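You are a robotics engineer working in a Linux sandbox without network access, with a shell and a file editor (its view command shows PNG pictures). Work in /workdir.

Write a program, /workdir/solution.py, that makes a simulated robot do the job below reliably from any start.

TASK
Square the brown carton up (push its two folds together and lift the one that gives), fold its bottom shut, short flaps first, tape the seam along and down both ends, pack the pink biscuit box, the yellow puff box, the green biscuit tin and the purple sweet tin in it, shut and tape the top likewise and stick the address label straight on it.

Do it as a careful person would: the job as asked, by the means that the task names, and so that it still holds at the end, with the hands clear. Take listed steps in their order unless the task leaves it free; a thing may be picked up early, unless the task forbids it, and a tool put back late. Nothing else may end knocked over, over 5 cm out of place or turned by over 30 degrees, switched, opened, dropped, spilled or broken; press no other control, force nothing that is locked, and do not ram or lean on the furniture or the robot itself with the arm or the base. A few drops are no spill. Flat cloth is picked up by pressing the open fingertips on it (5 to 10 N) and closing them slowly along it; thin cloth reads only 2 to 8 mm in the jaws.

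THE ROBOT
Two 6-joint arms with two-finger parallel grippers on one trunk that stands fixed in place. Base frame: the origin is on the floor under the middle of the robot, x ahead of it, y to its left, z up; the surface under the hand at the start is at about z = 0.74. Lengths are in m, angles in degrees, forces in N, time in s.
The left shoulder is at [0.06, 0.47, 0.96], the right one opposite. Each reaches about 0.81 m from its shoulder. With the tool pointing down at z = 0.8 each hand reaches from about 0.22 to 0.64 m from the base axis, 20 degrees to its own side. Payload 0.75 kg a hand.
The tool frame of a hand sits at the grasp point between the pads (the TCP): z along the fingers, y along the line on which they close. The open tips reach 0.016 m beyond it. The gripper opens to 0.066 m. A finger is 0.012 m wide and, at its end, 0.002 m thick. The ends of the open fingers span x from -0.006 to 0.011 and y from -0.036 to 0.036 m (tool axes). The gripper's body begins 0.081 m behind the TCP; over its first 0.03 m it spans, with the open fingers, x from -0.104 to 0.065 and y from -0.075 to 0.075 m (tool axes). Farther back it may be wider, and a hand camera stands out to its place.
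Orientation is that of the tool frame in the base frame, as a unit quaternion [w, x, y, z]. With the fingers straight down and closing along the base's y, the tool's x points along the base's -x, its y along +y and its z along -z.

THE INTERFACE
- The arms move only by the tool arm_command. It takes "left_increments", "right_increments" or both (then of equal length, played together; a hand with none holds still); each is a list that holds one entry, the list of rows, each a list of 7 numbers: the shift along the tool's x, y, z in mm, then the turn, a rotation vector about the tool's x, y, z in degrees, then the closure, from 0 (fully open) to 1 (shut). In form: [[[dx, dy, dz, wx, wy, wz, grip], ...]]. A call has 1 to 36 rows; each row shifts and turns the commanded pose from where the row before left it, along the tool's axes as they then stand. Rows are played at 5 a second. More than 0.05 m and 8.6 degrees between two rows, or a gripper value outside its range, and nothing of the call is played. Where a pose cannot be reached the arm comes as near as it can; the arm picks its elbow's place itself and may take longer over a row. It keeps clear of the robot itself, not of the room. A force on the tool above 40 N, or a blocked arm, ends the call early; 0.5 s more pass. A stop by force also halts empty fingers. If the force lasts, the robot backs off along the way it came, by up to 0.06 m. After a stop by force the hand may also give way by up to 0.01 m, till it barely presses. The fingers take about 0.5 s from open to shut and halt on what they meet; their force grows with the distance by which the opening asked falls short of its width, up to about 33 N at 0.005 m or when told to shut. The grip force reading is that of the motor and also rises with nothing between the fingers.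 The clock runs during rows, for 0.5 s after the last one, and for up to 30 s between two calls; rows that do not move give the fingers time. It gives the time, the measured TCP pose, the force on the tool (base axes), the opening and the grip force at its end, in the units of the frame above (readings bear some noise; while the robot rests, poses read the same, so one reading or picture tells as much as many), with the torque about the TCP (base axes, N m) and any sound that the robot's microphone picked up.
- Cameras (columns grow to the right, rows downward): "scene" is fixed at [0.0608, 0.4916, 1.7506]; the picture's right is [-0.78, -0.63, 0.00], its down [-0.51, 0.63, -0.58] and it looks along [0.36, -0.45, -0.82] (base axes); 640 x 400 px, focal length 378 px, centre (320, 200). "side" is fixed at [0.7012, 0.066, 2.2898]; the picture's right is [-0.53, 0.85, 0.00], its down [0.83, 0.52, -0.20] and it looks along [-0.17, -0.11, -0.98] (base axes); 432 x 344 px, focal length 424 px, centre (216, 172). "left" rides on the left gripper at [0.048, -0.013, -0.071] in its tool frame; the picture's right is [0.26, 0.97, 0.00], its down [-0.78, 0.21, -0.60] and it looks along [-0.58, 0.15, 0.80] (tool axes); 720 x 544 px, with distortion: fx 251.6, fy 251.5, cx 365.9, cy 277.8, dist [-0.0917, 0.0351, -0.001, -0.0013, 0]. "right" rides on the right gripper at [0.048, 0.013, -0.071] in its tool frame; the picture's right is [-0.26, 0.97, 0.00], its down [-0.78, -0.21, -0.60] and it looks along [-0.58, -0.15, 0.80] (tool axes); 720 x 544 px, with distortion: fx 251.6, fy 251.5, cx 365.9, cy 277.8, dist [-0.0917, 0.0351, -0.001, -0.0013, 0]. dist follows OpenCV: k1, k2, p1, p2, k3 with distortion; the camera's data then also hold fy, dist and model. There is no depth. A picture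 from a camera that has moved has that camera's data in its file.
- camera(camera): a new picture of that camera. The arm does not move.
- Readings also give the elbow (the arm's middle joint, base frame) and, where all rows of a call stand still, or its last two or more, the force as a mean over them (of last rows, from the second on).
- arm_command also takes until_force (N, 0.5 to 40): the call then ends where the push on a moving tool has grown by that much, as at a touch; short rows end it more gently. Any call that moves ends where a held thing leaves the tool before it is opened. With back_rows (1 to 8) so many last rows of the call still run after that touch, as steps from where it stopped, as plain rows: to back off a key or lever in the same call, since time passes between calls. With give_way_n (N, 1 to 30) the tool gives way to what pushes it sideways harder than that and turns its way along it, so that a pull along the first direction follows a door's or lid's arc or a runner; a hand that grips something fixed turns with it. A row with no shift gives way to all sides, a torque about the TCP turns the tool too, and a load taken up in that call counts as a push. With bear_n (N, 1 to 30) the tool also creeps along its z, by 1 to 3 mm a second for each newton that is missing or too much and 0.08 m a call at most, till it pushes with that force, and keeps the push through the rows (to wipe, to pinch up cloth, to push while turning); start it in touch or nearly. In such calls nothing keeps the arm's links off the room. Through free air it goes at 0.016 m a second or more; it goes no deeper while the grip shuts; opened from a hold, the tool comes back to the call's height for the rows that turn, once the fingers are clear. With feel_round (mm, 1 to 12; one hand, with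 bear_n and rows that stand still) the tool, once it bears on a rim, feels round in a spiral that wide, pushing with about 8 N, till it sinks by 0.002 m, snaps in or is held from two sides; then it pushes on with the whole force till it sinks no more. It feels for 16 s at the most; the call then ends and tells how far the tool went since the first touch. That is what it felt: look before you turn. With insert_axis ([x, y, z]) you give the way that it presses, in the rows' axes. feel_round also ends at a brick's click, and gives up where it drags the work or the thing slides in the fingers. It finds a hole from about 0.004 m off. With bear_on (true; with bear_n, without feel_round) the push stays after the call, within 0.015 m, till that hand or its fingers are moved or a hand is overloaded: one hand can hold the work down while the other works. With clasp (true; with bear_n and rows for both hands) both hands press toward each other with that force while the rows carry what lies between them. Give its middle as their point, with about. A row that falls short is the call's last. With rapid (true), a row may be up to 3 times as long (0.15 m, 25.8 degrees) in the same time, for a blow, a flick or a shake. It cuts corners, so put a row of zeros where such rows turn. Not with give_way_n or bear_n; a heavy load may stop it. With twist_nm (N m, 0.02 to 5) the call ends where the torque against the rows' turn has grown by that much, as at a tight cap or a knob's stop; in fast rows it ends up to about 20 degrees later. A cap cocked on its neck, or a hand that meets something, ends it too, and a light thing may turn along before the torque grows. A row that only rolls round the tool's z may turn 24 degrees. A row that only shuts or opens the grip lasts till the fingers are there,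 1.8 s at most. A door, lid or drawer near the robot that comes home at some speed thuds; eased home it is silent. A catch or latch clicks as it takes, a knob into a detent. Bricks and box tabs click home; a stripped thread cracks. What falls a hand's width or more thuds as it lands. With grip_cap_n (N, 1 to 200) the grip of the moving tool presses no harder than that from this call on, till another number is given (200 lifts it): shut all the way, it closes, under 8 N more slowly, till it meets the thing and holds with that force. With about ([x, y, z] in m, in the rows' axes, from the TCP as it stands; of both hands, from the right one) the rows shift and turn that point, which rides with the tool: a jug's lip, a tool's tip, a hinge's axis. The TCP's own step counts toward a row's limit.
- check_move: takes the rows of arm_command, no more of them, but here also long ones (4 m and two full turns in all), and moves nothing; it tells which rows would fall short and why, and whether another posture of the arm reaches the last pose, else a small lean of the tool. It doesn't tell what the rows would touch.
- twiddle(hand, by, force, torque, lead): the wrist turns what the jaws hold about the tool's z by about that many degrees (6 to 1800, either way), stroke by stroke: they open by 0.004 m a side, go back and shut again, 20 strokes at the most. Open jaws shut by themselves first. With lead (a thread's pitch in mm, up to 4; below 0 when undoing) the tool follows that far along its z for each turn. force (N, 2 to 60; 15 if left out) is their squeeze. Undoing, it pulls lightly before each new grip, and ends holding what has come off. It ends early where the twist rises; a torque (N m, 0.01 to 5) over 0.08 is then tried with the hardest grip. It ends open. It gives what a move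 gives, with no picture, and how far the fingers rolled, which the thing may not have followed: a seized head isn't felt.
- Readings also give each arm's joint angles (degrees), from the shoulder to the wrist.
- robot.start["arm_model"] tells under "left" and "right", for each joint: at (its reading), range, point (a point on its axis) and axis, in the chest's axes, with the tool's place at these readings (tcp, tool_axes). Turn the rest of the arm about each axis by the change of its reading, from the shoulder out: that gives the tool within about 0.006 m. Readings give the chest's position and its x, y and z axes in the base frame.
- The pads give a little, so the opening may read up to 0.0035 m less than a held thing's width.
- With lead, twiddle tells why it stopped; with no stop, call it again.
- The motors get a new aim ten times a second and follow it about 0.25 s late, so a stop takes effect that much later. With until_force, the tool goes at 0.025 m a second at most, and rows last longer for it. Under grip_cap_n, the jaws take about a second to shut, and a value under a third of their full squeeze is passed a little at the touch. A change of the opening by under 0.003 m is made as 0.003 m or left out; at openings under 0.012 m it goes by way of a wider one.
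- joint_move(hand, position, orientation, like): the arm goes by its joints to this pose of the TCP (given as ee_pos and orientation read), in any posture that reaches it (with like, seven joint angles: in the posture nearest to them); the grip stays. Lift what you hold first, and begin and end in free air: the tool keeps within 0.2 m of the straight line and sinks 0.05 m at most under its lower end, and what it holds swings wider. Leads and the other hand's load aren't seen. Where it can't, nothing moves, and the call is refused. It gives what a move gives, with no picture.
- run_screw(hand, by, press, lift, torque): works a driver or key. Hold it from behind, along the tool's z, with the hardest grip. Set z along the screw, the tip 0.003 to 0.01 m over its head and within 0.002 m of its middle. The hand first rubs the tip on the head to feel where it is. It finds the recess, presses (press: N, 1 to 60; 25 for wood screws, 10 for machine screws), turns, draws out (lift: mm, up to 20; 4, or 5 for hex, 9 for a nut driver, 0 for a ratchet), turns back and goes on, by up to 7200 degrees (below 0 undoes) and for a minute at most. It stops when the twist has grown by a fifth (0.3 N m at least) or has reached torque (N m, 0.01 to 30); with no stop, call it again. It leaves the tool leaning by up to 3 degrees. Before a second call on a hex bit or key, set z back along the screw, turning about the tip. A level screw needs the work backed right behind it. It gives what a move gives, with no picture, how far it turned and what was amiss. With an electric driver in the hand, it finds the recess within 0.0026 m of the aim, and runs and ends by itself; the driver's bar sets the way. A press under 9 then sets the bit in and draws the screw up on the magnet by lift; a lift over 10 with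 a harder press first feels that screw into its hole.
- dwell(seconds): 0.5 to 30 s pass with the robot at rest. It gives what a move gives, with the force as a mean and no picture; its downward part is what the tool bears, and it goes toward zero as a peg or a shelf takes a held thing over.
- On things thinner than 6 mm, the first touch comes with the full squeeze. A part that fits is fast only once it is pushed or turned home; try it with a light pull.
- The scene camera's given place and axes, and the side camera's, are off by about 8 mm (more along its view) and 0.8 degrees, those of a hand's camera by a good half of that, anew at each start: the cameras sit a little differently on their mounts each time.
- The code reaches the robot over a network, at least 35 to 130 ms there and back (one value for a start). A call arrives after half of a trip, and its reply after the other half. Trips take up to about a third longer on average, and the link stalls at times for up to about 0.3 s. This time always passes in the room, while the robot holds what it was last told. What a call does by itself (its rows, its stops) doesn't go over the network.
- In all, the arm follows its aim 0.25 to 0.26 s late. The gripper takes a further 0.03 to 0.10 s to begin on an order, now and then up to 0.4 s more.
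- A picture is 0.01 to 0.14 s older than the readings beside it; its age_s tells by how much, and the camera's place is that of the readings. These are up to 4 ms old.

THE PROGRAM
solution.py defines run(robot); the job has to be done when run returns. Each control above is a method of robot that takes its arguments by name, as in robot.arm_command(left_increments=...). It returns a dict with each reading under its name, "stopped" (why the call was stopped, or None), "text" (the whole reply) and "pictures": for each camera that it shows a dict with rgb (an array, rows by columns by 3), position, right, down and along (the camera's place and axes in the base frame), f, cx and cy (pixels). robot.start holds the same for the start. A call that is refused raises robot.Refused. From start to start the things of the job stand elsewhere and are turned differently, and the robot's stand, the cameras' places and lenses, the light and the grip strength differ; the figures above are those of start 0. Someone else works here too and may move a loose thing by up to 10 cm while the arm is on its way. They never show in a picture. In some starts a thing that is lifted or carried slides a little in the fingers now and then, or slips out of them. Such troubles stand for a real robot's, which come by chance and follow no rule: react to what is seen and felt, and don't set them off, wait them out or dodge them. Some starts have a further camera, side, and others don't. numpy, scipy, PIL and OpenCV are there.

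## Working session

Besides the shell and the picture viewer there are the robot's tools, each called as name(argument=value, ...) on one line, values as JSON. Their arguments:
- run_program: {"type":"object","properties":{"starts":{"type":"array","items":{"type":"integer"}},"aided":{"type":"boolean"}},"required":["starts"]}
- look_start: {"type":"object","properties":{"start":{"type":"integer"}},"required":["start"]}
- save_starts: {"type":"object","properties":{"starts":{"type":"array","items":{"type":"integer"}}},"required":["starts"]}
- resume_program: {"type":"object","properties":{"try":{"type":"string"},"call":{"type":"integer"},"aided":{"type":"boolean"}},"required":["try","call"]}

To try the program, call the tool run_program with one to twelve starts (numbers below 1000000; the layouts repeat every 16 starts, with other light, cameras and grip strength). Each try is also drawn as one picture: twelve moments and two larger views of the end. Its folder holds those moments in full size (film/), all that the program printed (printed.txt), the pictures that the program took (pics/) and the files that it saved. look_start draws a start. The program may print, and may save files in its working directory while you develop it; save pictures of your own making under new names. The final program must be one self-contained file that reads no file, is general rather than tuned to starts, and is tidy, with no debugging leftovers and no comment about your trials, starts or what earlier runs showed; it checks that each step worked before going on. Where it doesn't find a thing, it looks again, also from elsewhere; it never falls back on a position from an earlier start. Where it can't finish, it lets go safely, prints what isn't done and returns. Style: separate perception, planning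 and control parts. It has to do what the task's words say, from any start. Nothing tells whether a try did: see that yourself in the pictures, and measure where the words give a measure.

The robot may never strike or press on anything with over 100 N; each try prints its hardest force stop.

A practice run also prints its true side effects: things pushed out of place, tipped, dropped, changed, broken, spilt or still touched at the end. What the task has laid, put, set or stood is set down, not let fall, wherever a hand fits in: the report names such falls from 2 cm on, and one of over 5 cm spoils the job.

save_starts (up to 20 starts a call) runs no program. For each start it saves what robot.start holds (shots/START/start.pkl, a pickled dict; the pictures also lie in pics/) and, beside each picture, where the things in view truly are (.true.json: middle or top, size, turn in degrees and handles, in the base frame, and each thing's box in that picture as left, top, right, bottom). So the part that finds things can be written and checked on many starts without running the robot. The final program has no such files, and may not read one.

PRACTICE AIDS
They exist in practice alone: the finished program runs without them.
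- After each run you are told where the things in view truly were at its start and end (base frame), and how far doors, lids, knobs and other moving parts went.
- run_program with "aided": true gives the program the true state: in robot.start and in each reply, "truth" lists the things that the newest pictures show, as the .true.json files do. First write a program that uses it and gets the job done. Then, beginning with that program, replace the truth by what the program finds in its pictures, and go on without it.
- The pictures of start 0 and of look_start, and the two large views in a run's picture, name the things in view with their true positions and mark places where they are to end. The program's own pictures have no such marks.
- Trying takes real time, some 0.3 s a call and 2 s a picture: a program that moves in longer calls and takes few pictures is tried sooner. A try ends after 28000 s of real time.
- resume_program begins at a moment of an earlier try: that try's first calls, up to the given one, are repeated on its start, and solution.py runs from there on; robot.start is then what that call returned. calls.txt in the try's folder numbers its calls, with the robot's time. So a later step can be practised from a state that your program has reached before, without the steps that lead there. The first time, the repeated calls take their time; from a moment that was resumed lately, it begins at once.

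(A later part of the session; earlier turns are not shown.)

```bash
cd /workdir/dev; sed -n 301,570p d_job.py; cat z_run.py; cat harness.py
```

```text
        rim = self.see_carton(spread=(2, 0, 0, 0, 0), hands=["right"]).rim
        self.take_gun()
        self.run_tape(rim)
        self.put_gun_back()
        require(self.seam_is_taped(), "the tape does not cover the seam and both ends")

    def take_gun(self):
        body, right = self.body, self.right
        for _ in range(3):
            gun = self.see_thing(GUN)
            grasp, above = gun_grasp(gun, right.offsets)
            raising = gun_raising(shifted(gun, -0.05 * X))
            body.approach(0.1, {"right": closure(0.05)},
                          right=[above, blend(above, grasp, 0.45), grasp, *raising, raised(raising[-1], 0.15)])
            seen = find_thing(body.views("right")[0], GUN, gun)
            if seen is not None and is_near(seen, gun, 0.014, 5):
                break
            body.move(0.1, right=above)
        else:
            raise Trouble("the tape gun is not seen under the fingers")
        body.move(0.06, right=gun_grasp(blend(gun, seen, 0.5), right.offsets)[0])
        body.hold(5, cap=200, right=SHUT)
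        require(0.019 < right.width < 0.026, "the handle of the tape gun is not in the fingers")
        right.held = GUN_OUTLINE
        body.move(0.05, right=raising[0])
        right.load = (0.25, np.zeros(3))
        body.move(0.1, right=raising[1:])
        right.load = GUN_LOAD
        body.move(0.12, right=raised(raising[-1], 0.15))
        require(0.02 < right.width < 0.0227, "the tape gun does not sit straight in the fingers")

    def put_gun_back(self):
        body, right = self.body, self.right
        aside = np.clip(self.things[GUN][1, 3] + 0.375, 0, 0.02)
        gun = self.things[GUN] = shifted(self.things[GUN], (-0.005, -aside, 0))
        grasp, above = gun_grasp(gun, right.offsets)
        lowering = gun_raising(shifted(gun, -0.045 * X))[::-1]
        body.approach(0.15, right=[raised(lowering[0], 0.17), raised(lowering[0], 0.01), *lowering, grasp])
        right.load = (0.25, np.zeros(3))
        body.move(0.1, right=lowering)
        body.move(0.05, right=grasp)
        right.held, right.load = NOTHING, NO_LOAD
        body.hold(6, right=[SHUT, SHUT, closure(0.05)])
        body.move(0.1, right=[grasp @ pose(-0.05 * Z), above])

    def run_tape(self, rim):
        """Roll the tape up the right end, along the seam and down the left end, and cut it by tipping the gun."""
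        body, right = self.body, self.right
        wall, top = END_WALL + ROLLER_RADIUS, 0.0015 + ROLLER_RADIUS
        sink = drift = 0.0

        def roll(speed, along, up, *way):
            body.press(right=rim[:3, :3] @ (0, along, up))
            body.move(speed, right=[rim @ shifted(with_roller(*place), -drift * X) for place in way])
            return at(inv(rim) @ right.pose, right.push_point)

        def along_seam(*way):
            nonlocal sink, drift
            for y, pitch, down in way:
                across, _, up = roll(0.04, 3, -down, (y, top + sink, pitch))
                require(up > (0.004 if y < 0.07 else -0.04), "the roller is not on top of the carton")
                sink, drift = np.clip(up - top, -0.012, 0.01), np.clip(drift + 0.7 * across, -0.008, 0.008)

        right.push_point = at(inv(GUN_GRASP), ROLLER[:3, 3])
        body.approach(0.12, right=[rim @ with_roller(*place) for place in (
            (-0.15, 0.06, -45), (-0.14, -0.032, -72), (-wall, 0, -65), (-0.05, top, -25), (0.06, top, -20), (wall, -0.03, 22))])
        body.press(left=rim[:3, :3] @ (0, -3, -18))
        body.hold(2, left=OPEN)
        roll(0.04, 0, 0, (-wall - 0.008, -0.032, -72))
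        roll(0.02, 7, 1, (-wall, -0.032, -72))
        roll(0.03, 7, 3, (-wall, -0.002, -65))
        roll(0.03, 3, 3, (-wall, 0.016, -55), (-END_WALL - 0.004, top + 0.012, -45))
        roll(0.03, 2, 0, (-END_WALL + 0.006, top + 0.012, -38))
        roll(0.03, 2, -3, (-END_WALL + 0.008, top, -35))
        along_seam((-0.095, -30, 9), (-0.05, -25, 9))
        body.press(left=0)
        body.move(0.08, left=rim @ astride_seam(0.025))
        body.move(0.08, {"left": closure(0.002)}, left=[rim @ beside_seam(0.03), rim @ beside_seam(0.008)])
        body.press(left=-15 * Z)
        body.move(0.04, left=rim @ beside_seam(0))
        along_seam((0.01, -25, 9), (0.06, -20, 9), (0.088, 0, 9), (0.103, 22, 8))
        roll(0.03, 2, -3, (wall + 0.01, top / 2 + sink, 22))
        roll(0.03, 0, 0, (wall + 0.006, sink / 2 - 0.003, 22))
        roll(0.03, -7, 0, (wall, sink / 2 - 0.003, 22))
        roll(0.03, -7, -1, (wall, sink / 2 - 0.028, 22))
        roll(0.02, -7, 0, (wall, sink / 2 - 0.028, 0))
        roll(0.04, 0, 0, (wall + 0.03, -0.028, 0))
        body.press(left=0)
        body.move(0.1, left=rim @ beside_seam(0.05))
        body.move(0.1, right=[rim @ with_roller(wall + 0.05, 0.03, -20), rim @ with_roller(0, 0.15, -20)])
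        right.push_point = FINGERTIP

    def seam_is_taped(self):
        rim = self.carton.rim
        faces = {"top": (rim @ pose(0.0015 * Z), 0.104),
                 **both(lambda h: (rim @ pose((0, SIDE[h] * END_WALL, -0.016), rot_x(90)), 0.006))}
        seen = {name: [] for name in faces}
        for turn, tilt in ((0, 30), (25, 15)):
            for hand, s in SIDE.items():
                view = self.look(hand, at(rim, (0, 0.08 * s, 0)), self.carton.yaw - s * (90 - turn) - 20 * (s < 0), tilt, 0.24)
                for name in ("top", hand):
                    seen[name].append(tape_cover(view, *faces[name]))
            if all(np.mean(np.fmax.reduce(covers) == 1) > 0.85 for covers in seen.values()):
                return True
        return False

    # ---- turning over

    def set_straight(self):
        """Drag the carton between the fingertips till its ends face the arms."""
        body = self.body
        places = [flat_pose(0.38, y, yaw) for yaw in (0, 8, 16) for y in (-0.02, -0.01, -0.03, 0, -0.04)]
        place = roomiest(places, [on_end_wall(hand, 0.083, 10, 90, 0, 0.01) for hand in SIDE], self.things)
        for _ in range(3):
            middle = self.see_carton(spread=(2, 0, 0, 0, 0)).middle
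            if is_near(middle, place, 0.015, 5):
                return

            def tips(hand, frame, off=0.0, up=0.0):
                return within_reach(hand, frame @ on_end_wall(hand, up, 40, 90, -0.7 * heading(frame[:3, 0]), off), 0.583)

            body.approach(0.1, BOTH_POINTED, **both(lambda h: [tips(h, middle, 0.025, 0.1), tips(h, middle, 0.02)]))
            body.move(0.04, **both(lambda h: tips(h, middle)))
            straight = self.expect(Carton.standing("bottom up", place, self.carton.flaps)).middle
            for frame in (blend(middle, straight, t) for t in np.linspace(0, 1, 5)):
                self.push_both(frame, -6 * Y, 6 * Y)
                body.move(0.08, **both(lambda h: tips(h, frame)))
            body.press(left=0, right=0)
            body.move(0.08, **both(lambda h: [tips(h, straight, 0.015), tips(h, straight, 0.025, 0.1)]))
        raise Trouble("the carton does not follow the fingers")

    def turn_over(self):
        """Hold the carton by its ends between the fingertips, and roll it over."""
        body = self.body
        if self.carton.stance == "bottom up":
            place = flat_pose(self.carton.x, self.carton.y, self.carton.yaw)

            def tips(*way):
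                return both(lambda h: [place @ on_end_wall(h, up, rise, roll, 0, off) for up, rise, roll, off in way])

            rolling = [(0.19, 3, roll, 0) for roll in range(90, 271, 30)]
            body.approach(0.1, BOTH_POINTED, **tips((0.2, 25, 90, 0.02), (0.095, 12, 90, 0.011), *rolling, (0.083, 9, 270, 0)))
            body.move(0.04, **tips((0.095, 10, 90, 0)))
            self.push_both(place, -7 * Y, 7 * Y)
            body.hold(2, **BOTH_POINTED)
            body.move(0.09, **tips(*rolling, (0.095, 9, 270, 0)))
            body.move(0.03, **tips((0.083, 10, 270, 0)))
            self.expect(Carton.standing("upright", place, (0, 0, 0, 0)))
            body.press(left=0, right=0)
            body.move(0.04, **tips((0.083, 10, 270, 0.008), (0.11, 10, 270, 0.016)))
            body.move(0.15, **tips((0.22, 5, 270, 0.04)))
        self.see_carton()

    def spread_flaps(self):
        """Bend the long flaps outward, so that a hand fits between them."""
        body, rim = self.body, self.carton.rim
        body.approach(0.1, BOTH_POINTED, **both(lambda h: [
            rim @ raised(inside_long_flap(h, -20), 0.06), rim @ inside_long_flap(h, -15), rim @ inside_long_flap(h, 80)]))
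        for start, end, outward, down in ((-15, 20, 1, 0), (20, 50, 1, 1), (50, 80, 0, 2)):
            self.push_both(rim, (-outward, 0, -down), (outward, 0, -down))
            body.move(0.05, **both(lambda h: [rim @ inside_long_flap(h, a) for a in np.linspace(start, end, 4)]))
        body.press(left=0, right=0)
        body.move(0.1, **both(lambda h: [rim @ inside_long_flap(h, 50), rim @ inside_long_flap(h, 20),
                                         rim @ shifted(inside_long_flap(h, 20), (0, 0.05 * SIDE[h], 0.1))]))
        self.expect(self.carton.with_flaps(-30, -30, 0, 0))
        carton = self.see_carton(self.carton.with_flaps(0, 0, 0, 0), spread=(3, 15, 15, 8, 8))
        require(max(carton.flaps[:2]) < -10, "a long flap is still in the way")

    # ---- packing and labelling

    def pack(self, name):
        body, left = self.body, self.left
        body.travel(right=PARK)
        hold, size = gripping_goods(name), (BOX_SIZE if name in BOXES else TIN_SIZE)

        def grasp_of(place):
            turn = wrap(heading(place[:3, 0]) + 70, 180) - 70 if name in BOXES else 0
            return flat_pose(*place[:2, 3], turn, place[2, 3]) @ hold

        grasp = grasp_of(self.see_thing(name))
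        for _ in range(3):
            body.approach(0.15, {"left": OPEN}, left=[within_reach("left", raised(grasp, 0.13)), raised(grasp, 0.05), grasp])
            seen = find_thing(body.views("left")[0], name, self.things[name])
            if seen is None:
                break
            grasp, before, self.things[name] = grasp_of(seen), grasp, seen
            if is_near(grasp, before, 0.015, 10):
                break
            body.move(0.15, left=within_reach("left", raised(before, 0.13)))
        body.move(0.06, left=[raised(grasp, 0.03), grasp])
        body.hold(6, cap=9, left=SHUT)
        require(abs(left.width - size[1] + 0.001) < 0.004, f"the {name} is not in the fingers")
        left.held = block(inv(hold), size, (0, 0, -size[2] / 2))
        body.move(0.15, left=within_reach("left", raised(grasp, 0.12)))

        rim, place = self.carton.rim, place_in_carton(name)
        way = [within_reach("left", rim @ shifted(place, (-inward * place[0, 3], 0, up)) @ hold, 0.585)
               for inward, up in ((1, 0.08 - place[2, 3] + size[2] + 0.02), (0.6, 0.1), (0.1, 0.02), (0, 0))]
        body.approach(0.1, left=way)
        require(left.width > size[1] - 0.006, f"the {name} has slipped out")
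        body.move(0.08, left=way[2])
        body.move(0.04, left=way[3])
        require(left.width > size[1] - 0.006, f"the {name} has slipped out")
        left.held = NOTHING
        body.hold(3, left=closure(size[1] + 0.007))
        body.move(0.1, left=way[2::-1])

    def stick_label(self):
        body, right = self.body, self.right
        rim = self.see_carton(spread=(2, 0, 0, 0, 0)).rim
        label = self.see_thing(LABEL)
        body.approach(0.08, {"right": closure(0.026)}, right=[
            label @ pinching_label(*place) for place in ((-0.09, 0.07), (-0.075, 0), (-0.045, 0), (-0.035, 0.15, 80))])
        body.move(0.04, right=label @ pinching_label(-0.045, 0))
        body.hold(4, cap=200, right=SHUT)
        body.move(0.03, right=[label @ pinching_label(-0.043, 0.02), label @ pinching_label(-0.038, 0.05)])
        body.move(0.05, right=[label @ pinching_label(-0.038, 0.1, 65), label @ pinching_label(-0.038, 0.15, 80)])

        laying = [rim @ laying_label(*place) for place in ((-0.04, 0.15), (-0.024, 0.075), (-0.024, 0.06), (-0.036, 0.035), (-0.042, 0.008))]
        body.approach(0.08, right=laying)
        body.move(0.04, right=laying[2:])
        body.approach(0.08, {"left": closure(0.04)}, left=[rim @ on_label(0.06, 0.07), rim @ on_label(0.045, 0.012)])
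        self.dab(rim, 0.045, 0.01)
        body.move(0.03, right=[rim @ laying_label(-0.042, 0.011)] * 3, grips={"right": closure(0.012)})
        body.hold(3, right=closure(0.012))
        body.move(0.03, right=rim @ laying_label(-0.085, 0.016))
        body.move(0.1, right=rim @ touch((-0.08, -0.13, 0.08), tool(90, 45, 90), FINGERTIP))
        self.dab(rim, -0.02, -0.042)
        body.press(left=0)
        body.move(0.1, left=rim @ on_label(0, 0.08))
        for azimuth, tilt in ((-50, 15), (-10, 25), (-90, 30)):
            view = self.look("left", at(rim, (-0.03, 0, 0)), azimuth, tilt, 0.24)
            stuck = find_shape(view, white, label_shape, rim[2, 3] + 0.002, 180)
            if stuck is not None and is_near(rim, stuck, 0.06):
                return require(abs(wrap(heading(stuck[:3, 0]) - self.carton.yaw - 90, 180)) < 10, "the label is askew")
        raise Trouble("the label is not seen on the carton")

    def dab(self, rim, *places):
        """Press the label on at some places along it, and stay on the last."""
        for along in places:
            self.body.press(left=0)
            self.body.move(0.06, left=[raised(self.left.goal, 0.01), rim @ on_label(along, 0.012)])
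            self.body.press(left=-7 * Z)
            self.body.move(0.03, left=rim @ on_label(along, 0.001))

    # ---- ending, and getting out of trouble

    def park(self):
        self.body.travel(BOTH_OPEN, left=PARK, right=PARK)

    def let_go(self):
        """Lift the hands off the work, lay the tape gun back if it is held, and park."""
        body = self.body
        body.press(left=0, right=0)
        for hand, arm in body.arms.items():
            arm.push_point = FINGERTIP
            holds_gun = arm.held is GUN_OUTLINE and arm.width > 0.015
            if not holds_gun:
                arm.held, arm.load = NOTHING, NO_LOAD
                body.hold(3, **{hand: closure(arm.width + 0.014)})
            for height in (0.03, 0.05, 0.06):
                with suppress(Trouble):
                    body.move(0.1, **{hand: within_reach(hand, raised(arm.goal, height))})
        if len(self.right.held):
            self.put_gun_back()
        self.park()


def run(robot):
    job = Job(robot)
    steps = job.steps()
    for number, (what, step) in enumerate(steps):
        for _ in range(3):
            try:
                step()
                break
            except (Trouble, robot.Refused) as trouble:
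                print(f"Trouble in trying to {what}: {trouble}")
                with suppress(Trouble, robot.Refused):
                    job.let_go()
        else:
            print("Not done:", "; ".join(what for what, _ in steps[number:]))
            return
    print("The carton is packed, taped and labelled.")


# ---- development harness (not part of the final program)
import pickle, os, sys, time, traceback, json, functools
np.set_printoptions(precision=3, suppress=True, linewidth=220)
LOG = open('log.txt', 'w')
def log(*a): print(*a, file=LOG, flush=True)
class Tap:
    def __init__(s, robot): s.r = robot; s.start = robot.start; s.Refused = robot.Refused; s.n = 0; s.truth = {}; s.clock = robot.start.get('clock', 0); s.see(robot.start); s.last = robot.start
    def see(s, r):
        s.clock = r.get('clock', s.clock)
        for t in r.get('truth') or []: s.truth[t['name']] = dict(t, at=s.clock)
    def __getattr__(s, name):
        def f(**k):
            r = getattr(s.r, name)(**k); s.n += 1; s.see(r)
            if name != 'camera': s.last = r
            extra = [l for l in r['text'].split('\n') if l and not l.startswith(('left_', 'right_', 'chest', 'clock', 'right joints', 'left joints', 'stops so far', 'taken'))]
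            if extra: log('      !', s.n, r.get('clock'), ' | '.join(extra)[:260])
            return r
        return f
TAP = None; JOB = None; VIEWS = []; REC = []
def true_carton():
    T = TAP.truth
    if 'brown carton' not in T: return ''
    c = T['brown carton']; s = ''
    if 'brown carton back wall' in T:
        s = f"mid {((np.array(c['centre']) + T['brown carton back wall']['centre']) / 2).round(3)} "
    s += f"yaw {wrap(c.get('yaw', 0) + 90):.1f} tilt {c.get('tilt')} "
    for n, t in sorted(T.items()):
        if 'now' in t: s += ''.join(w[0] for w in n.split()[2:]) + ('=' if t['at'] >= TAP.clock - 1.0 else '~') + f"{t['now']:.0f} "
    return s
def true_thing(name):
    t = TAP.truth.get('blue tape gun' if name == GUN else name)
    return f"true {t['centre']} yaw {t['yaw']} tilt {t.get('tilt')}" if t else ''
def _spy_vision():
    g = globals(); fc, ft, vi, fw, tc = find_carton, find_thing, View.__init__, fits_well, tape_cover; last = [None]
    def init(s, picture, arm, *a):
        vi(s, picture, arm, *a); s.n = TAP.n
        VIEWS.append(dict(n=s.n, hand=arm.hand, read=s.read, in_the_way=s.in_the_way, truth=dict(TAP.truth), width=arm.width))
    def fits(a, c, least=40): last[0] = (a, c, least); return fw(a, c, least)
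    def carton(views, guesses, spread, *a, **k):
        t0 = time.time(); c = fc(views, guesses, spread, *a, **k); ns = [v.n for v in views]
        VIEWS[-1]['carton'] = (ns, [(x.stance, x.numbers) for x in guesses], spread, c and (c.stance, c.numbers))
        log('    carton', ns, c and (c.stance, c.numbers[:2].round(3).tolist(), c.numbers[2:].round().astype(int).tolist()), last[0], f'{time.time()-t0:.1f}s |', true_carton()); return c
    def thing(view, name, *a, **k):
        T = ft(view, name, *a, **k); log('    thing', view.n, name, None if T is None else (T[:3, 3], round(heading(T[:3, 0]))), true_thing(name)); return T
    def cover(view, *a):
        r = tc(view, *a); log('    tape', view.n, ''.join('?' if np.isnan(x) else '#' if x else '.' for x in r)); return r
    View.__init__ = init; g.update(find_carton=carton, find_thing=thing, fits_well=fits, tape_cover=cover)
def _spy_job():
    quiet = ('spread_of_hands', 'bend', 'reach_folds', 'dab', 'steps', 'expect', 'push_both', 'look', 'see_carton', 'see_thing')
    for name, f in list(vars(Job).items()):
        if callable(f) and not name.startswith('_') and name not in quiet:
            def wrap_(f, name):
                @functools.wraps(f)
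                def g(s, *a, **k):
                    log(f'  > {name} {a[0] if a and isinstance(a[0], str) else ""} call {TAP.n} t={TAP.clock:.0f}'); save(f'{TAP.n:03d}')
                    try: return f(s, *a, **k)
                    except (Trouble, TAP.Refused) as e:
                        if not hasattr(e, 'told'):
                            e.told = 1; log('  TROUBLE', TAP.n, e, [(x.name, x.lineno) for x in traceback.extract_tb(e.__traceback__) if x.name != 'g'][:4]); status()
                        raise
                return g
            setattr(Job, name, wrap_(f, name))
    send = Body.send
    def spy(b, steps, options):
        r = send(b, steps, options); fr = [x for x in traceback.extract_stack() if hasattr(Job, x.name) and x.name != '__init__']
        where = (fr[-1].name, fr[-1].lineno) if fr else None
        REC.append((TAP.n, TAP.clock, where, r, {h: dict(pose=a.pose, goal=a.goal, push=a.push.copy(), width=a.width, F=TAP.last.get(h + '_wrist_force'), q=a.joints) for h, a in b.arms.items() if h in steps}))
        if FILM and where and where[0] in FILM and FILM_FROM <= TAP.n: snap(where[0], FILM_CAMS)
        if TAP.n >= LAST_CALL: raise SystemExit
        return r
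    Body.send = spy
FILM = (); FILM_CAMS = ('scene',); FILM_FROM = 0; LAST_CALL = 9999
def status(tag=''):
    for h, a in JOB.body.arms.items():
        if a.aim is not None: log('   ', TAP.n, tag, h[0], 'p', a.pose[:3, 3], 'err', ((a.pose - a.goal)[:3, 3] * 1000).round(1), 'F', TAP.last.get(h + '_wrist_force'), 'w', a.width)
def snap(tag, cams=('scene',)):
    for c in cams: TAP.camera(camera=c)
    log('    snap', TAP.n, tag, true_carton(), TAP.truth.get('brown carton right wall', {}).get('centre'))
def save(tag):
    b = JOB.body; r = b.robot; b.robot = None
    for a in b.arms.values(): a.blind = np.packbits(a.blind) if np.ndim(a.blind) == 2 else a.blind
    def plain(o):
        if isinstance(o, (Body, Arm, Carton, Obstacle, Job)): return ('@', type(o).__name__, plain(vars(o)))
        if isinstance(o, dict): return {k: plain(v) for k, v in o.items()}
        return o
    pickle.dump((TAP.n, STEP[0], plain(JOB), TAP.truth), open(f'state_{tag}.pkl', 'wb')); b.robot = r
    for a in b.arms.values(): a.blind = np.unpackbits(a.blind).reshape(544, 720) > 0 if np.ndim(a.blind) == 1 else a.blind
def revive(o):
    if isinstance(o, tuple) and o and isinstance(o[0], str) and o[0] == '@':
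        c = globals()[o[1]]; x = Arm('left') if c is Arm else c.__new__(c); x.__dict__.update(revive(o[2]))
        if c is Arm and np.ndim(x.blind) == 1: x.blind = np.unpackbits(x.blind).reshape(544, 720) > 0
        return x
    return {k: revive(v) for k, v in o.items()} if isinstance(o, dict) else o
STEP = [0]; RESUME = None; STOP = None; FIRST = None; TRIES = 3; EXPERIMENT = None
final_run = run
def run(robot):
    global TAP, JOB
    TAP = Tap(robot); _spy_vision(); _spy_job(); JOB = Job(TAP); first = 0
    if RESUME:
        TAP.n, first, state, truth = pickle.load(open(RESUME, 'rb')); TAP.truth = {**truth, **TAP.truth}; old = revive(state)
        JOB.body.__dict__.update({k: v for k, v in vars(old.body).items() if k != 'robot'})
        JOB.__dict__.update({k: v for k, v in vars(old).items() if k not in ('body', 'left', 'right')}); JOB.left, JOB.right = JOB.body.arms.values()
        if len(JOB.right.held): JOB.right.held = GUN_OUTLINE
    try:
        if EXPERIMENT: EXPERIMENT(JOB)
        else:
            steps = JOB.steps(); every = Job.steps; count = {}
            def numbered(i, what, step):
                def f():
                    STEP[0] = i; count[i] = count.get(i, 0) + 1; log(f'== {i} {what}')
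                    if count[i] > TRIES: raise SystemExit
                    return step()
                return what, f
            JOB.steps = lambda: [numbered(i, *s) for i, s in enumerate(steps)][first if FIRST is None else FIRST:STOP]
            real = Job; js = JOB.steps; del JOB.__dict__['steps']; real.steps = lambda s: js(); new = Job.__new__; Job.__init__ = lambda s, r: None; Job.__new__ = lambda c, *a: JOB
            final_run(TAP)
    except SystemExit: log('gave up')
    except Exception: log(traceback.format_exc()); print('EXC')
    log('end', TAP.n, TAP.clock, true_carton())
    pickle.dump((REC, VIEWS), open('rec.pkl', 'wb')); save('end')
```

```bash
cd /workdir/dev; cat b_zplan.py
```

```text
# ======================================================================
# Planning: free routes
# ======================================================================

PARK = np.array([20, 0, 100, 0, 80, 20.0])
LOW_THINGS = FEEDER_TOP
CLEARANCE = 0.025
HAND_OUTLINE = np.array([(x, side * y, z) for side in (1, -1) for x, y, z in (
    (0.003, 0.012, 0.017), (0.003, 0.036, 0.017), (0.003, 0.05, -0.035),                                # fingers
    (0.033, 0.075, -0.081), (-0.033, 0.075, -0.081), (0.033, 0.075, -0.103), (-0.033, 0.075, -0.103),   # rail
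    (0.065, 0.02, -0.07), (-0.06, 0.02, -0.085), (-0.115, 0.02, -0.089), (-0.115, 0.02, -0.15),         # camera, stalk
    (0.035, 0.035, -0.2), (-0.035, 0.035, -0.2))])                                                      # wrist


class Obstacle:
    """The box, or the upright drum, round some points that are given in a frame."""

    def __init__(self, frame, points, is_drum=False):
        self.into, self.is_drum = inv(frame), is_drum
        low, high = np.min(points, axis=0), np.max(points, axis=0)
        self.centre, self.half = (low + high) / 2, (high - low) / 2

    def distance(self, points):
        local = np.abs(at(self.into, points) - self.centre)
        if self.is_drum:
            local[..., 0], local[..., 1] = np.hypot(local[..., 0], local[..., 1]), 0
        beyond = local - self.half
        return np.min(np.linalg.norm(np.maximum(beyond, 0), axis=-1) + np.minimum(beyond.max(axis=-1), 0), axis=-1)


def posture_for(hand, poses, present, offsets):
    """Joint angles for the first pose from which the others can be passed with room to spare."""
    def merit(start):
        q, room = start, room_in_joints(start, offsets)
        for A, B in zip(poses, poses[1:]):
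            for t in np.linspace(0.125, 1, 8):
                if room > 0:
                    q, before = inverse(hand, blend(A, B, t), q), q
                    room = min(room, room_in_joints(q, offsets), 75 - np.abs(q - before).max() if q is not None else -90)
        return min(room, 10) - np.abs(start - present).sum() / 200, room

    best = max(postures(hand, poses[0]), key=merit, default=None)
    if best is None or merit(best)[1] <= 0:
        raise Trouble(f"the {hand} hand cannot work from {np.round(poses[0][:3, 3], 3)}")
    return best


def outline_along(hand, outline, route, count=8):
    joints = np.vstack([route[:1]] + [np.linspace(a, b, count + 1)[1:] for a, b in zip(route, route[1:])])
    return np.array([at(forward(hand, q), outline) for q in joints])


def find_route(hand, outline, start, end, obstacles):
    """Joint waypoints to an end that keep clear of the low things, the trunk and the obstacles."""
    def intrusion(route):
        points = outline_along(hand, outline, route, 24 // (len(route) - 1))
        wrist = points[:, np.flatnonzero(HAND_OUTLINE[:, 2] == -HAND_LENGTH)].mean(axis=1)
        gaps = np.array([points[..., 2].min(axis=1) - LOW_THINGS, np.maximum(wrist[:, 0] - 0.17, wrist[:, 2] - 0.93),
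                         points[..., 0].min(axis=1) - 0.08] + [obstacle.distance(points) for obstacle in obstacles])
        way = np.r_[0, np.cumsum(np.linalg.norm(np.diff(points[:, 0], axis=0), axis=1))]
        wanted = np.minimum(CLEARANCE, np.minimum(gaps[:, :1] + 0.1 * way, gaps[:, -1:] + 0.1 * (way[-1] - way)) - 0.004)
        return np.sum(np.maximum(wanted - gaps, 0))

    def cost(vias):
        route = np.vstack([start, vias, end])
        inside = intrusion(route) + sum(max(0, 5 - room_in_joints(q)) for q in vias)
        return inside + 1e-4 * np.abs(np.diff(route, axis=0)).max(axis=1).sum(), inside

    if intrusion(np.array([start, end])) == 0:
        return [end]
    chance = np.random.default_rng(0)
    vias = np.linspace(start, end, 4)[1:3]
    least = cost(vias)
    for attempt in range(900):
        spread = np.array([10, 14, 14, 20, 20, 25]) * chance.choice([0.3, 1, 2])
        trial = vias + chance.normal(size=(chance.choice([1, 2]), 6)) * spread * (chance.random((2, 6)) < 0.5)
        if cost(trial) < least:
            vias, least = trial, cost(trial)
        if least[1] == 0 and attempt > 120:
            break
    if least[1] > 0.02:
        raise Trouble(f"the {hand} hand finds no free way")
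    return [*vias, end]


def pass_freely(routes):
    """Whether the hands stay apart however they move along their routes."""
    left, right = (outline_along(hand, HAND_OUTLINE, np.array(routes[hand])).reshape(-1, 3) for hand in SIDE)
    return np.linalg.norm(left[:, None] - right, axis=2).min() > 0.06


# ======================================================================
# Planning: hand poses for the work
# ======================================================================

END_WALL = HALF_LENGTH + CARD
STOP_OPENING, STOP_TILT = 0.005, 23
ROLLER_RADIUS = 0.011
ROLLER = pose((0.140, -0.051, 0.001), np.c_[(-cosd(55), -sind(55), 0), (0, 0, 1), (cosd(145), sind(145), 0)])
GUN_GRASP = pose((-0.040, -0.018, 0.001), tool(0, 0, 180))
GUN_NOSE = np.array((0.14, -0.051, -0.029))
GUN_LOAD = (0.42, at(inv(GUN_GRASP), (0.02, 0, 0)))
GUN_OUTLINE = np.vstack([block(inv(GUN_GRASP), (0.03, 0.03, 0.056), ROLLER[:3, 3]),
                         *(solid[::3] for solid in gun_shape(inv(GUN_GRASP)))])


def touch(point, R, contact=(0, 0, 0.017)):
    """The tool pose that has a point of the hand at a point."""
    return pose(np.asarray(point, float) - R @ contact, R)


def aim_tool(z, x):
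    y = unit(np.cross(z, x))
    return np.c_[np.cross(y, unit(z)), y, unit(z)]


def raised(T, height):
    return shifted(T, height * Z)


def within_reach(hand, T, reach=0.578):
    """The pose leant about the fingertips toward the shoulder as far as the arm needs."""
    tip = at(T, (0, 0, TIP))
    axis = unit(np.cross(-T[:3, 2], shoulder(hand) - tip))
    for lean in np.arange(0, 60, 0.5):
        leant = about(tip, rot_vec(axis * lean)) @ T
        if np.linalg.norm(at(leant, (0, 0, -HAND_LENGTH)) - shoulder(hand)) < reach:
            break
    return leant


def viewpoint(hand, target, azimuth, tilt, distance):
    """A pose from which the hand's camera sees a target past the fingers, leant further where the reach asks it."""
    R, eye = tool(azimuth, tilt), camera_mount(hand)[:3, 3]
    T = pose(np.asarray(target) - R @ (eye + distance * unit((-0.17, 0, 1))), R)
    axis = unit(np.cross(-T[:3, 2], shoulder(hand) - target))
    for lean in range(0, 60, 2):
        leant = about(target, rot_vec(axis * lean)) @ T
        if np.linalg.norm(at(leant, (0, 0, -HAND_LENGTH)) - shoulder(hand)) < 0.57:
            break
    return leant


# In the frame Carton.base, while the carton lies on a long wall:

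def on_flat_carton(hand):
    return touch((-0.03, 0.14 * SIDE[hand] - HALF_WIDTH, 0.009), tool(0, 0), FINGERTIP)


def at_low_fold(tilt=STOP_TILT, up=0.0):
    """The left fingertips, one on the table and one just above it, as a stop for the fold that stays down."""
    edge = (0.0025, -STOP_OPENING / 2 - 0.002, 0.017)
    return touch((0, END_WALL, (STOP_OPENING + 0.004) * sind(tilt) + up), tool(-90, tilt, -90), edge)


def rising_fold(angle):
    """Where the right fold is once the short walls have risen by an angle."""
    return np.array([0, -HALF_LENGTH - 2 * HALF_WIDTH * cosd(angle), CARD + 2 * HALF_WIDTH * sind(angle)])


def in_rising_fold(angle, opening=0.02):
    """The inner right fingertip between the layers of that fold; the outer one, on the table, gives it its height."""
    return touch(rising_fold(angle), tool(90, 20, 90), (0.0025, opening / 2 + 0.002, 0.017))


def round_rising_fold(angle, up=0.0, opening=0.055, tilt=25):
    """The right hand with one finger beside that fold and one over it."""
    fold = rising_fold(angle)
    between = np.array([0, cosd(tilt), sind(tilt)])
    face = np.array([0, -sind(angle), -cosd(angle)]) if angle > 90 - tilt else -between
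    height = fold[2] + CARD + up - opening / 2 * between[2]
    middle = np.linalg.solve(np.array([X, Z, face]), (0, height, CARD + (fold + opening / 2 * between) @ face))
    return touch(middle, tool(90, tilt, 90), FINGERTIP)


# In the frame Carton.rim:

def pinching_short_flap(hand, shear):
    s = SIDE[hand]
    R = rot_y(-90).T @ tool(0, 58)
    return pose((0, s * HALF_LENGTH, 0), rot_z(-shear / 2)) @ pose((0.005, s * 0.002, 0.0315), R)


def on_flap(angle, radius, off=CARD):
    """How far inward and how far up from its hinge a point on a flap's outer face lies."""
    return radius * sind(angle) - off * cosd(angle), radius * cosd(angle) + off * sind(angle)


def over_short_wall(hand, inward, up):
    """Fingers open along the seam, the inner one at a place counted from the short flap's hinge."""
    s, R = SIDE[hand], tool(0, 15)
    inner = (0.0025, -s * (FULL_OPENING / 2 + 0.001), 0.017)
    return touch((0.022, s * (HALF_LENGTH - inward), up - SHORT_DROP), R, inner)


def on_long_flap(hand, angle, radius=0.052, off=CARD):
    """Shut fingertips on the outer face of a long flap; the left hand has the far one."""
    s = SIDE[hand]
    inward, up = on_flap(angle, radius, off)
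    return touch((s * (HALF_WIDTH - inward), 0.002 * s, up), rot_y(12 * s) @ tool(-90 * s, 32, 90 - 90 * s))


def inside_long_flap(hand, angle, radius=0.055):
    """Shut fingertips on the inner face of a long flap that leans outward by an angle; the right hand has the far one."""
    s = SIDE[hand]
    inward, up = on_flap(-angle, radius, -0.003)
    return touch((-s * (HALF_WIDTH - inward), 0.002 * s, up), rot_y(-10 * (hand == "right")) @ tool(-90 * s, 35, 0))


def astride_seam(up):
    return touch((0, 0.045, up), tool(-90, 42), (0.008, 0, 0.017))


def beside_seam(up):
    return touch((0.058, 0.055, up), aim_tool((-0.55, -0.35, -0.76), -X))


def with_roller(along, up, pitch):
    """The hand's pose for a place of the gun's roller over the seam."""
    return pose((0, along, up), rot_z(90) @ rot_y(pitch)) @ inv(ROLLER) @ GUN_GRASP


def on_end_wall(hand, height, rise, roll, swing=0.0, off=0.0):
    """Shut fingertips on an end wall, the hand rising from them at an angle and rolled about the wall's normal."""
    s = SIDE[hand]
    R = rot_z(swing) @ rot_x(s * rise) @ rot_y(roll) @ tool(-90 * s, 90)
    return touch((0, s * (END_WALL + off + 0.002), height), R, FINGERTIP)


def laying_label(along, up, across=-0.031):
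    return touch((across, along, up), tool(90, 62, 90), FINGERTIP)


def on_label(along, up, across=-0.031):
    return touch((across, along, up), tool(-90, 35), (0.008, 0, 0.017))


# In the frames of the other things:

def pinching_label(along, up, tilt=55):
    return touch((along, 0, up), tool(0, tilt, 90), FINGERTIP)


def gripping_goods(name):
    return touch((0, 0, -0.016), tool(0, 12 * (name != TINS[1])), FINGERTIP)


def place_in_carton(name):
    """Where a thing's top is to end, in the frame Carton.rim: boxes side by side, and a tin on each."""
    side = 1 if name in (BOXES[0], TINS[0]) else -1
    floor = 0.005 - 2 * HALF_HEIGHT
    if name in BOXES:
        return pose((side * 0.032, 0, floor + BOX_SIZE[2] + 0.006), rot_y(-11 * side) @ rot_z(-90))
    return pose((side * 0.032, 0, floor + BOX_SIZE[2] + TIN_SIZE[2] + 0.005), rot_x(-5))


def gun_raising(lying):
    """Hand poses that stand the gun up while its nose stays on the table."""
    nose = at(lying, GUN_NOSE)
    upright = pose(nose, rot_z(heading(lying[:3, 0]) / 2 + 145)) @ inv(ROLLER)
    poses = []
    for t in np.linspace(0.1, 1, 13):
        R = blend(lying, upright, t)[:3, :3]
        poses.append(touch(nose + Z * 0.013 * np.sqrt(max(0, 1 - R[2, 2] ** 2)), R, GUN_NOSE) @ GUN_GRASP)
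    return poses


def gun_grasp(gun, offsets):
    """The grasp of the lying gun's handle, leant as little as the wrist allows, and a pose above it."""
    for lean in range(6, 14):
        grasp = gun @ pose(GUN_GRASP[:3, 3], rot_x(lean) @ GUN_GRASP[:3, :3])
        if any(room_in_joints(flipped, offsets) > 3 for flipped in postures("right", grasp)[1:]):
            break
    return grasp, gun @ pose(GUN_GRASP[:3, 3], rot_x(lean + 6) @ GUN_GRASP[:3, :3]) @ pose(-0.13 * Z)


def roomiest(places, hand_poses, things):
    """The first place at which hands keep well clear of the things on the table, or else the clearest."""
    here = np.eye(4)
    handle, roll = gun_shape(here)
    obstacles = [Obstacle(things[GUN], handle), Obstacle(things[GUN], roll, True),
                 Obstacle(things[LABEL], [(-0.057, -0.06, -0.075), (0.086, 0.06, 0)]),
                 *(Obstacle(things[name], box_shape(here)[0]) for name in BOXES),
                 *(Obstacle(things[name], tin_shape(here)[0], True) for name in TINS)]
    half_shut = HAND_OUTLINE * np.where(HAND_OUTLINE[:, 2:] > -0.04, (1, 0.55, 1), 1)
    points = np.vstack([at(T, half_shut) for T in hand_poses])
    return max(places, key=lambda place: min(0.018, *(o.distance(at(place, points)) for o in obstacles)))
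```

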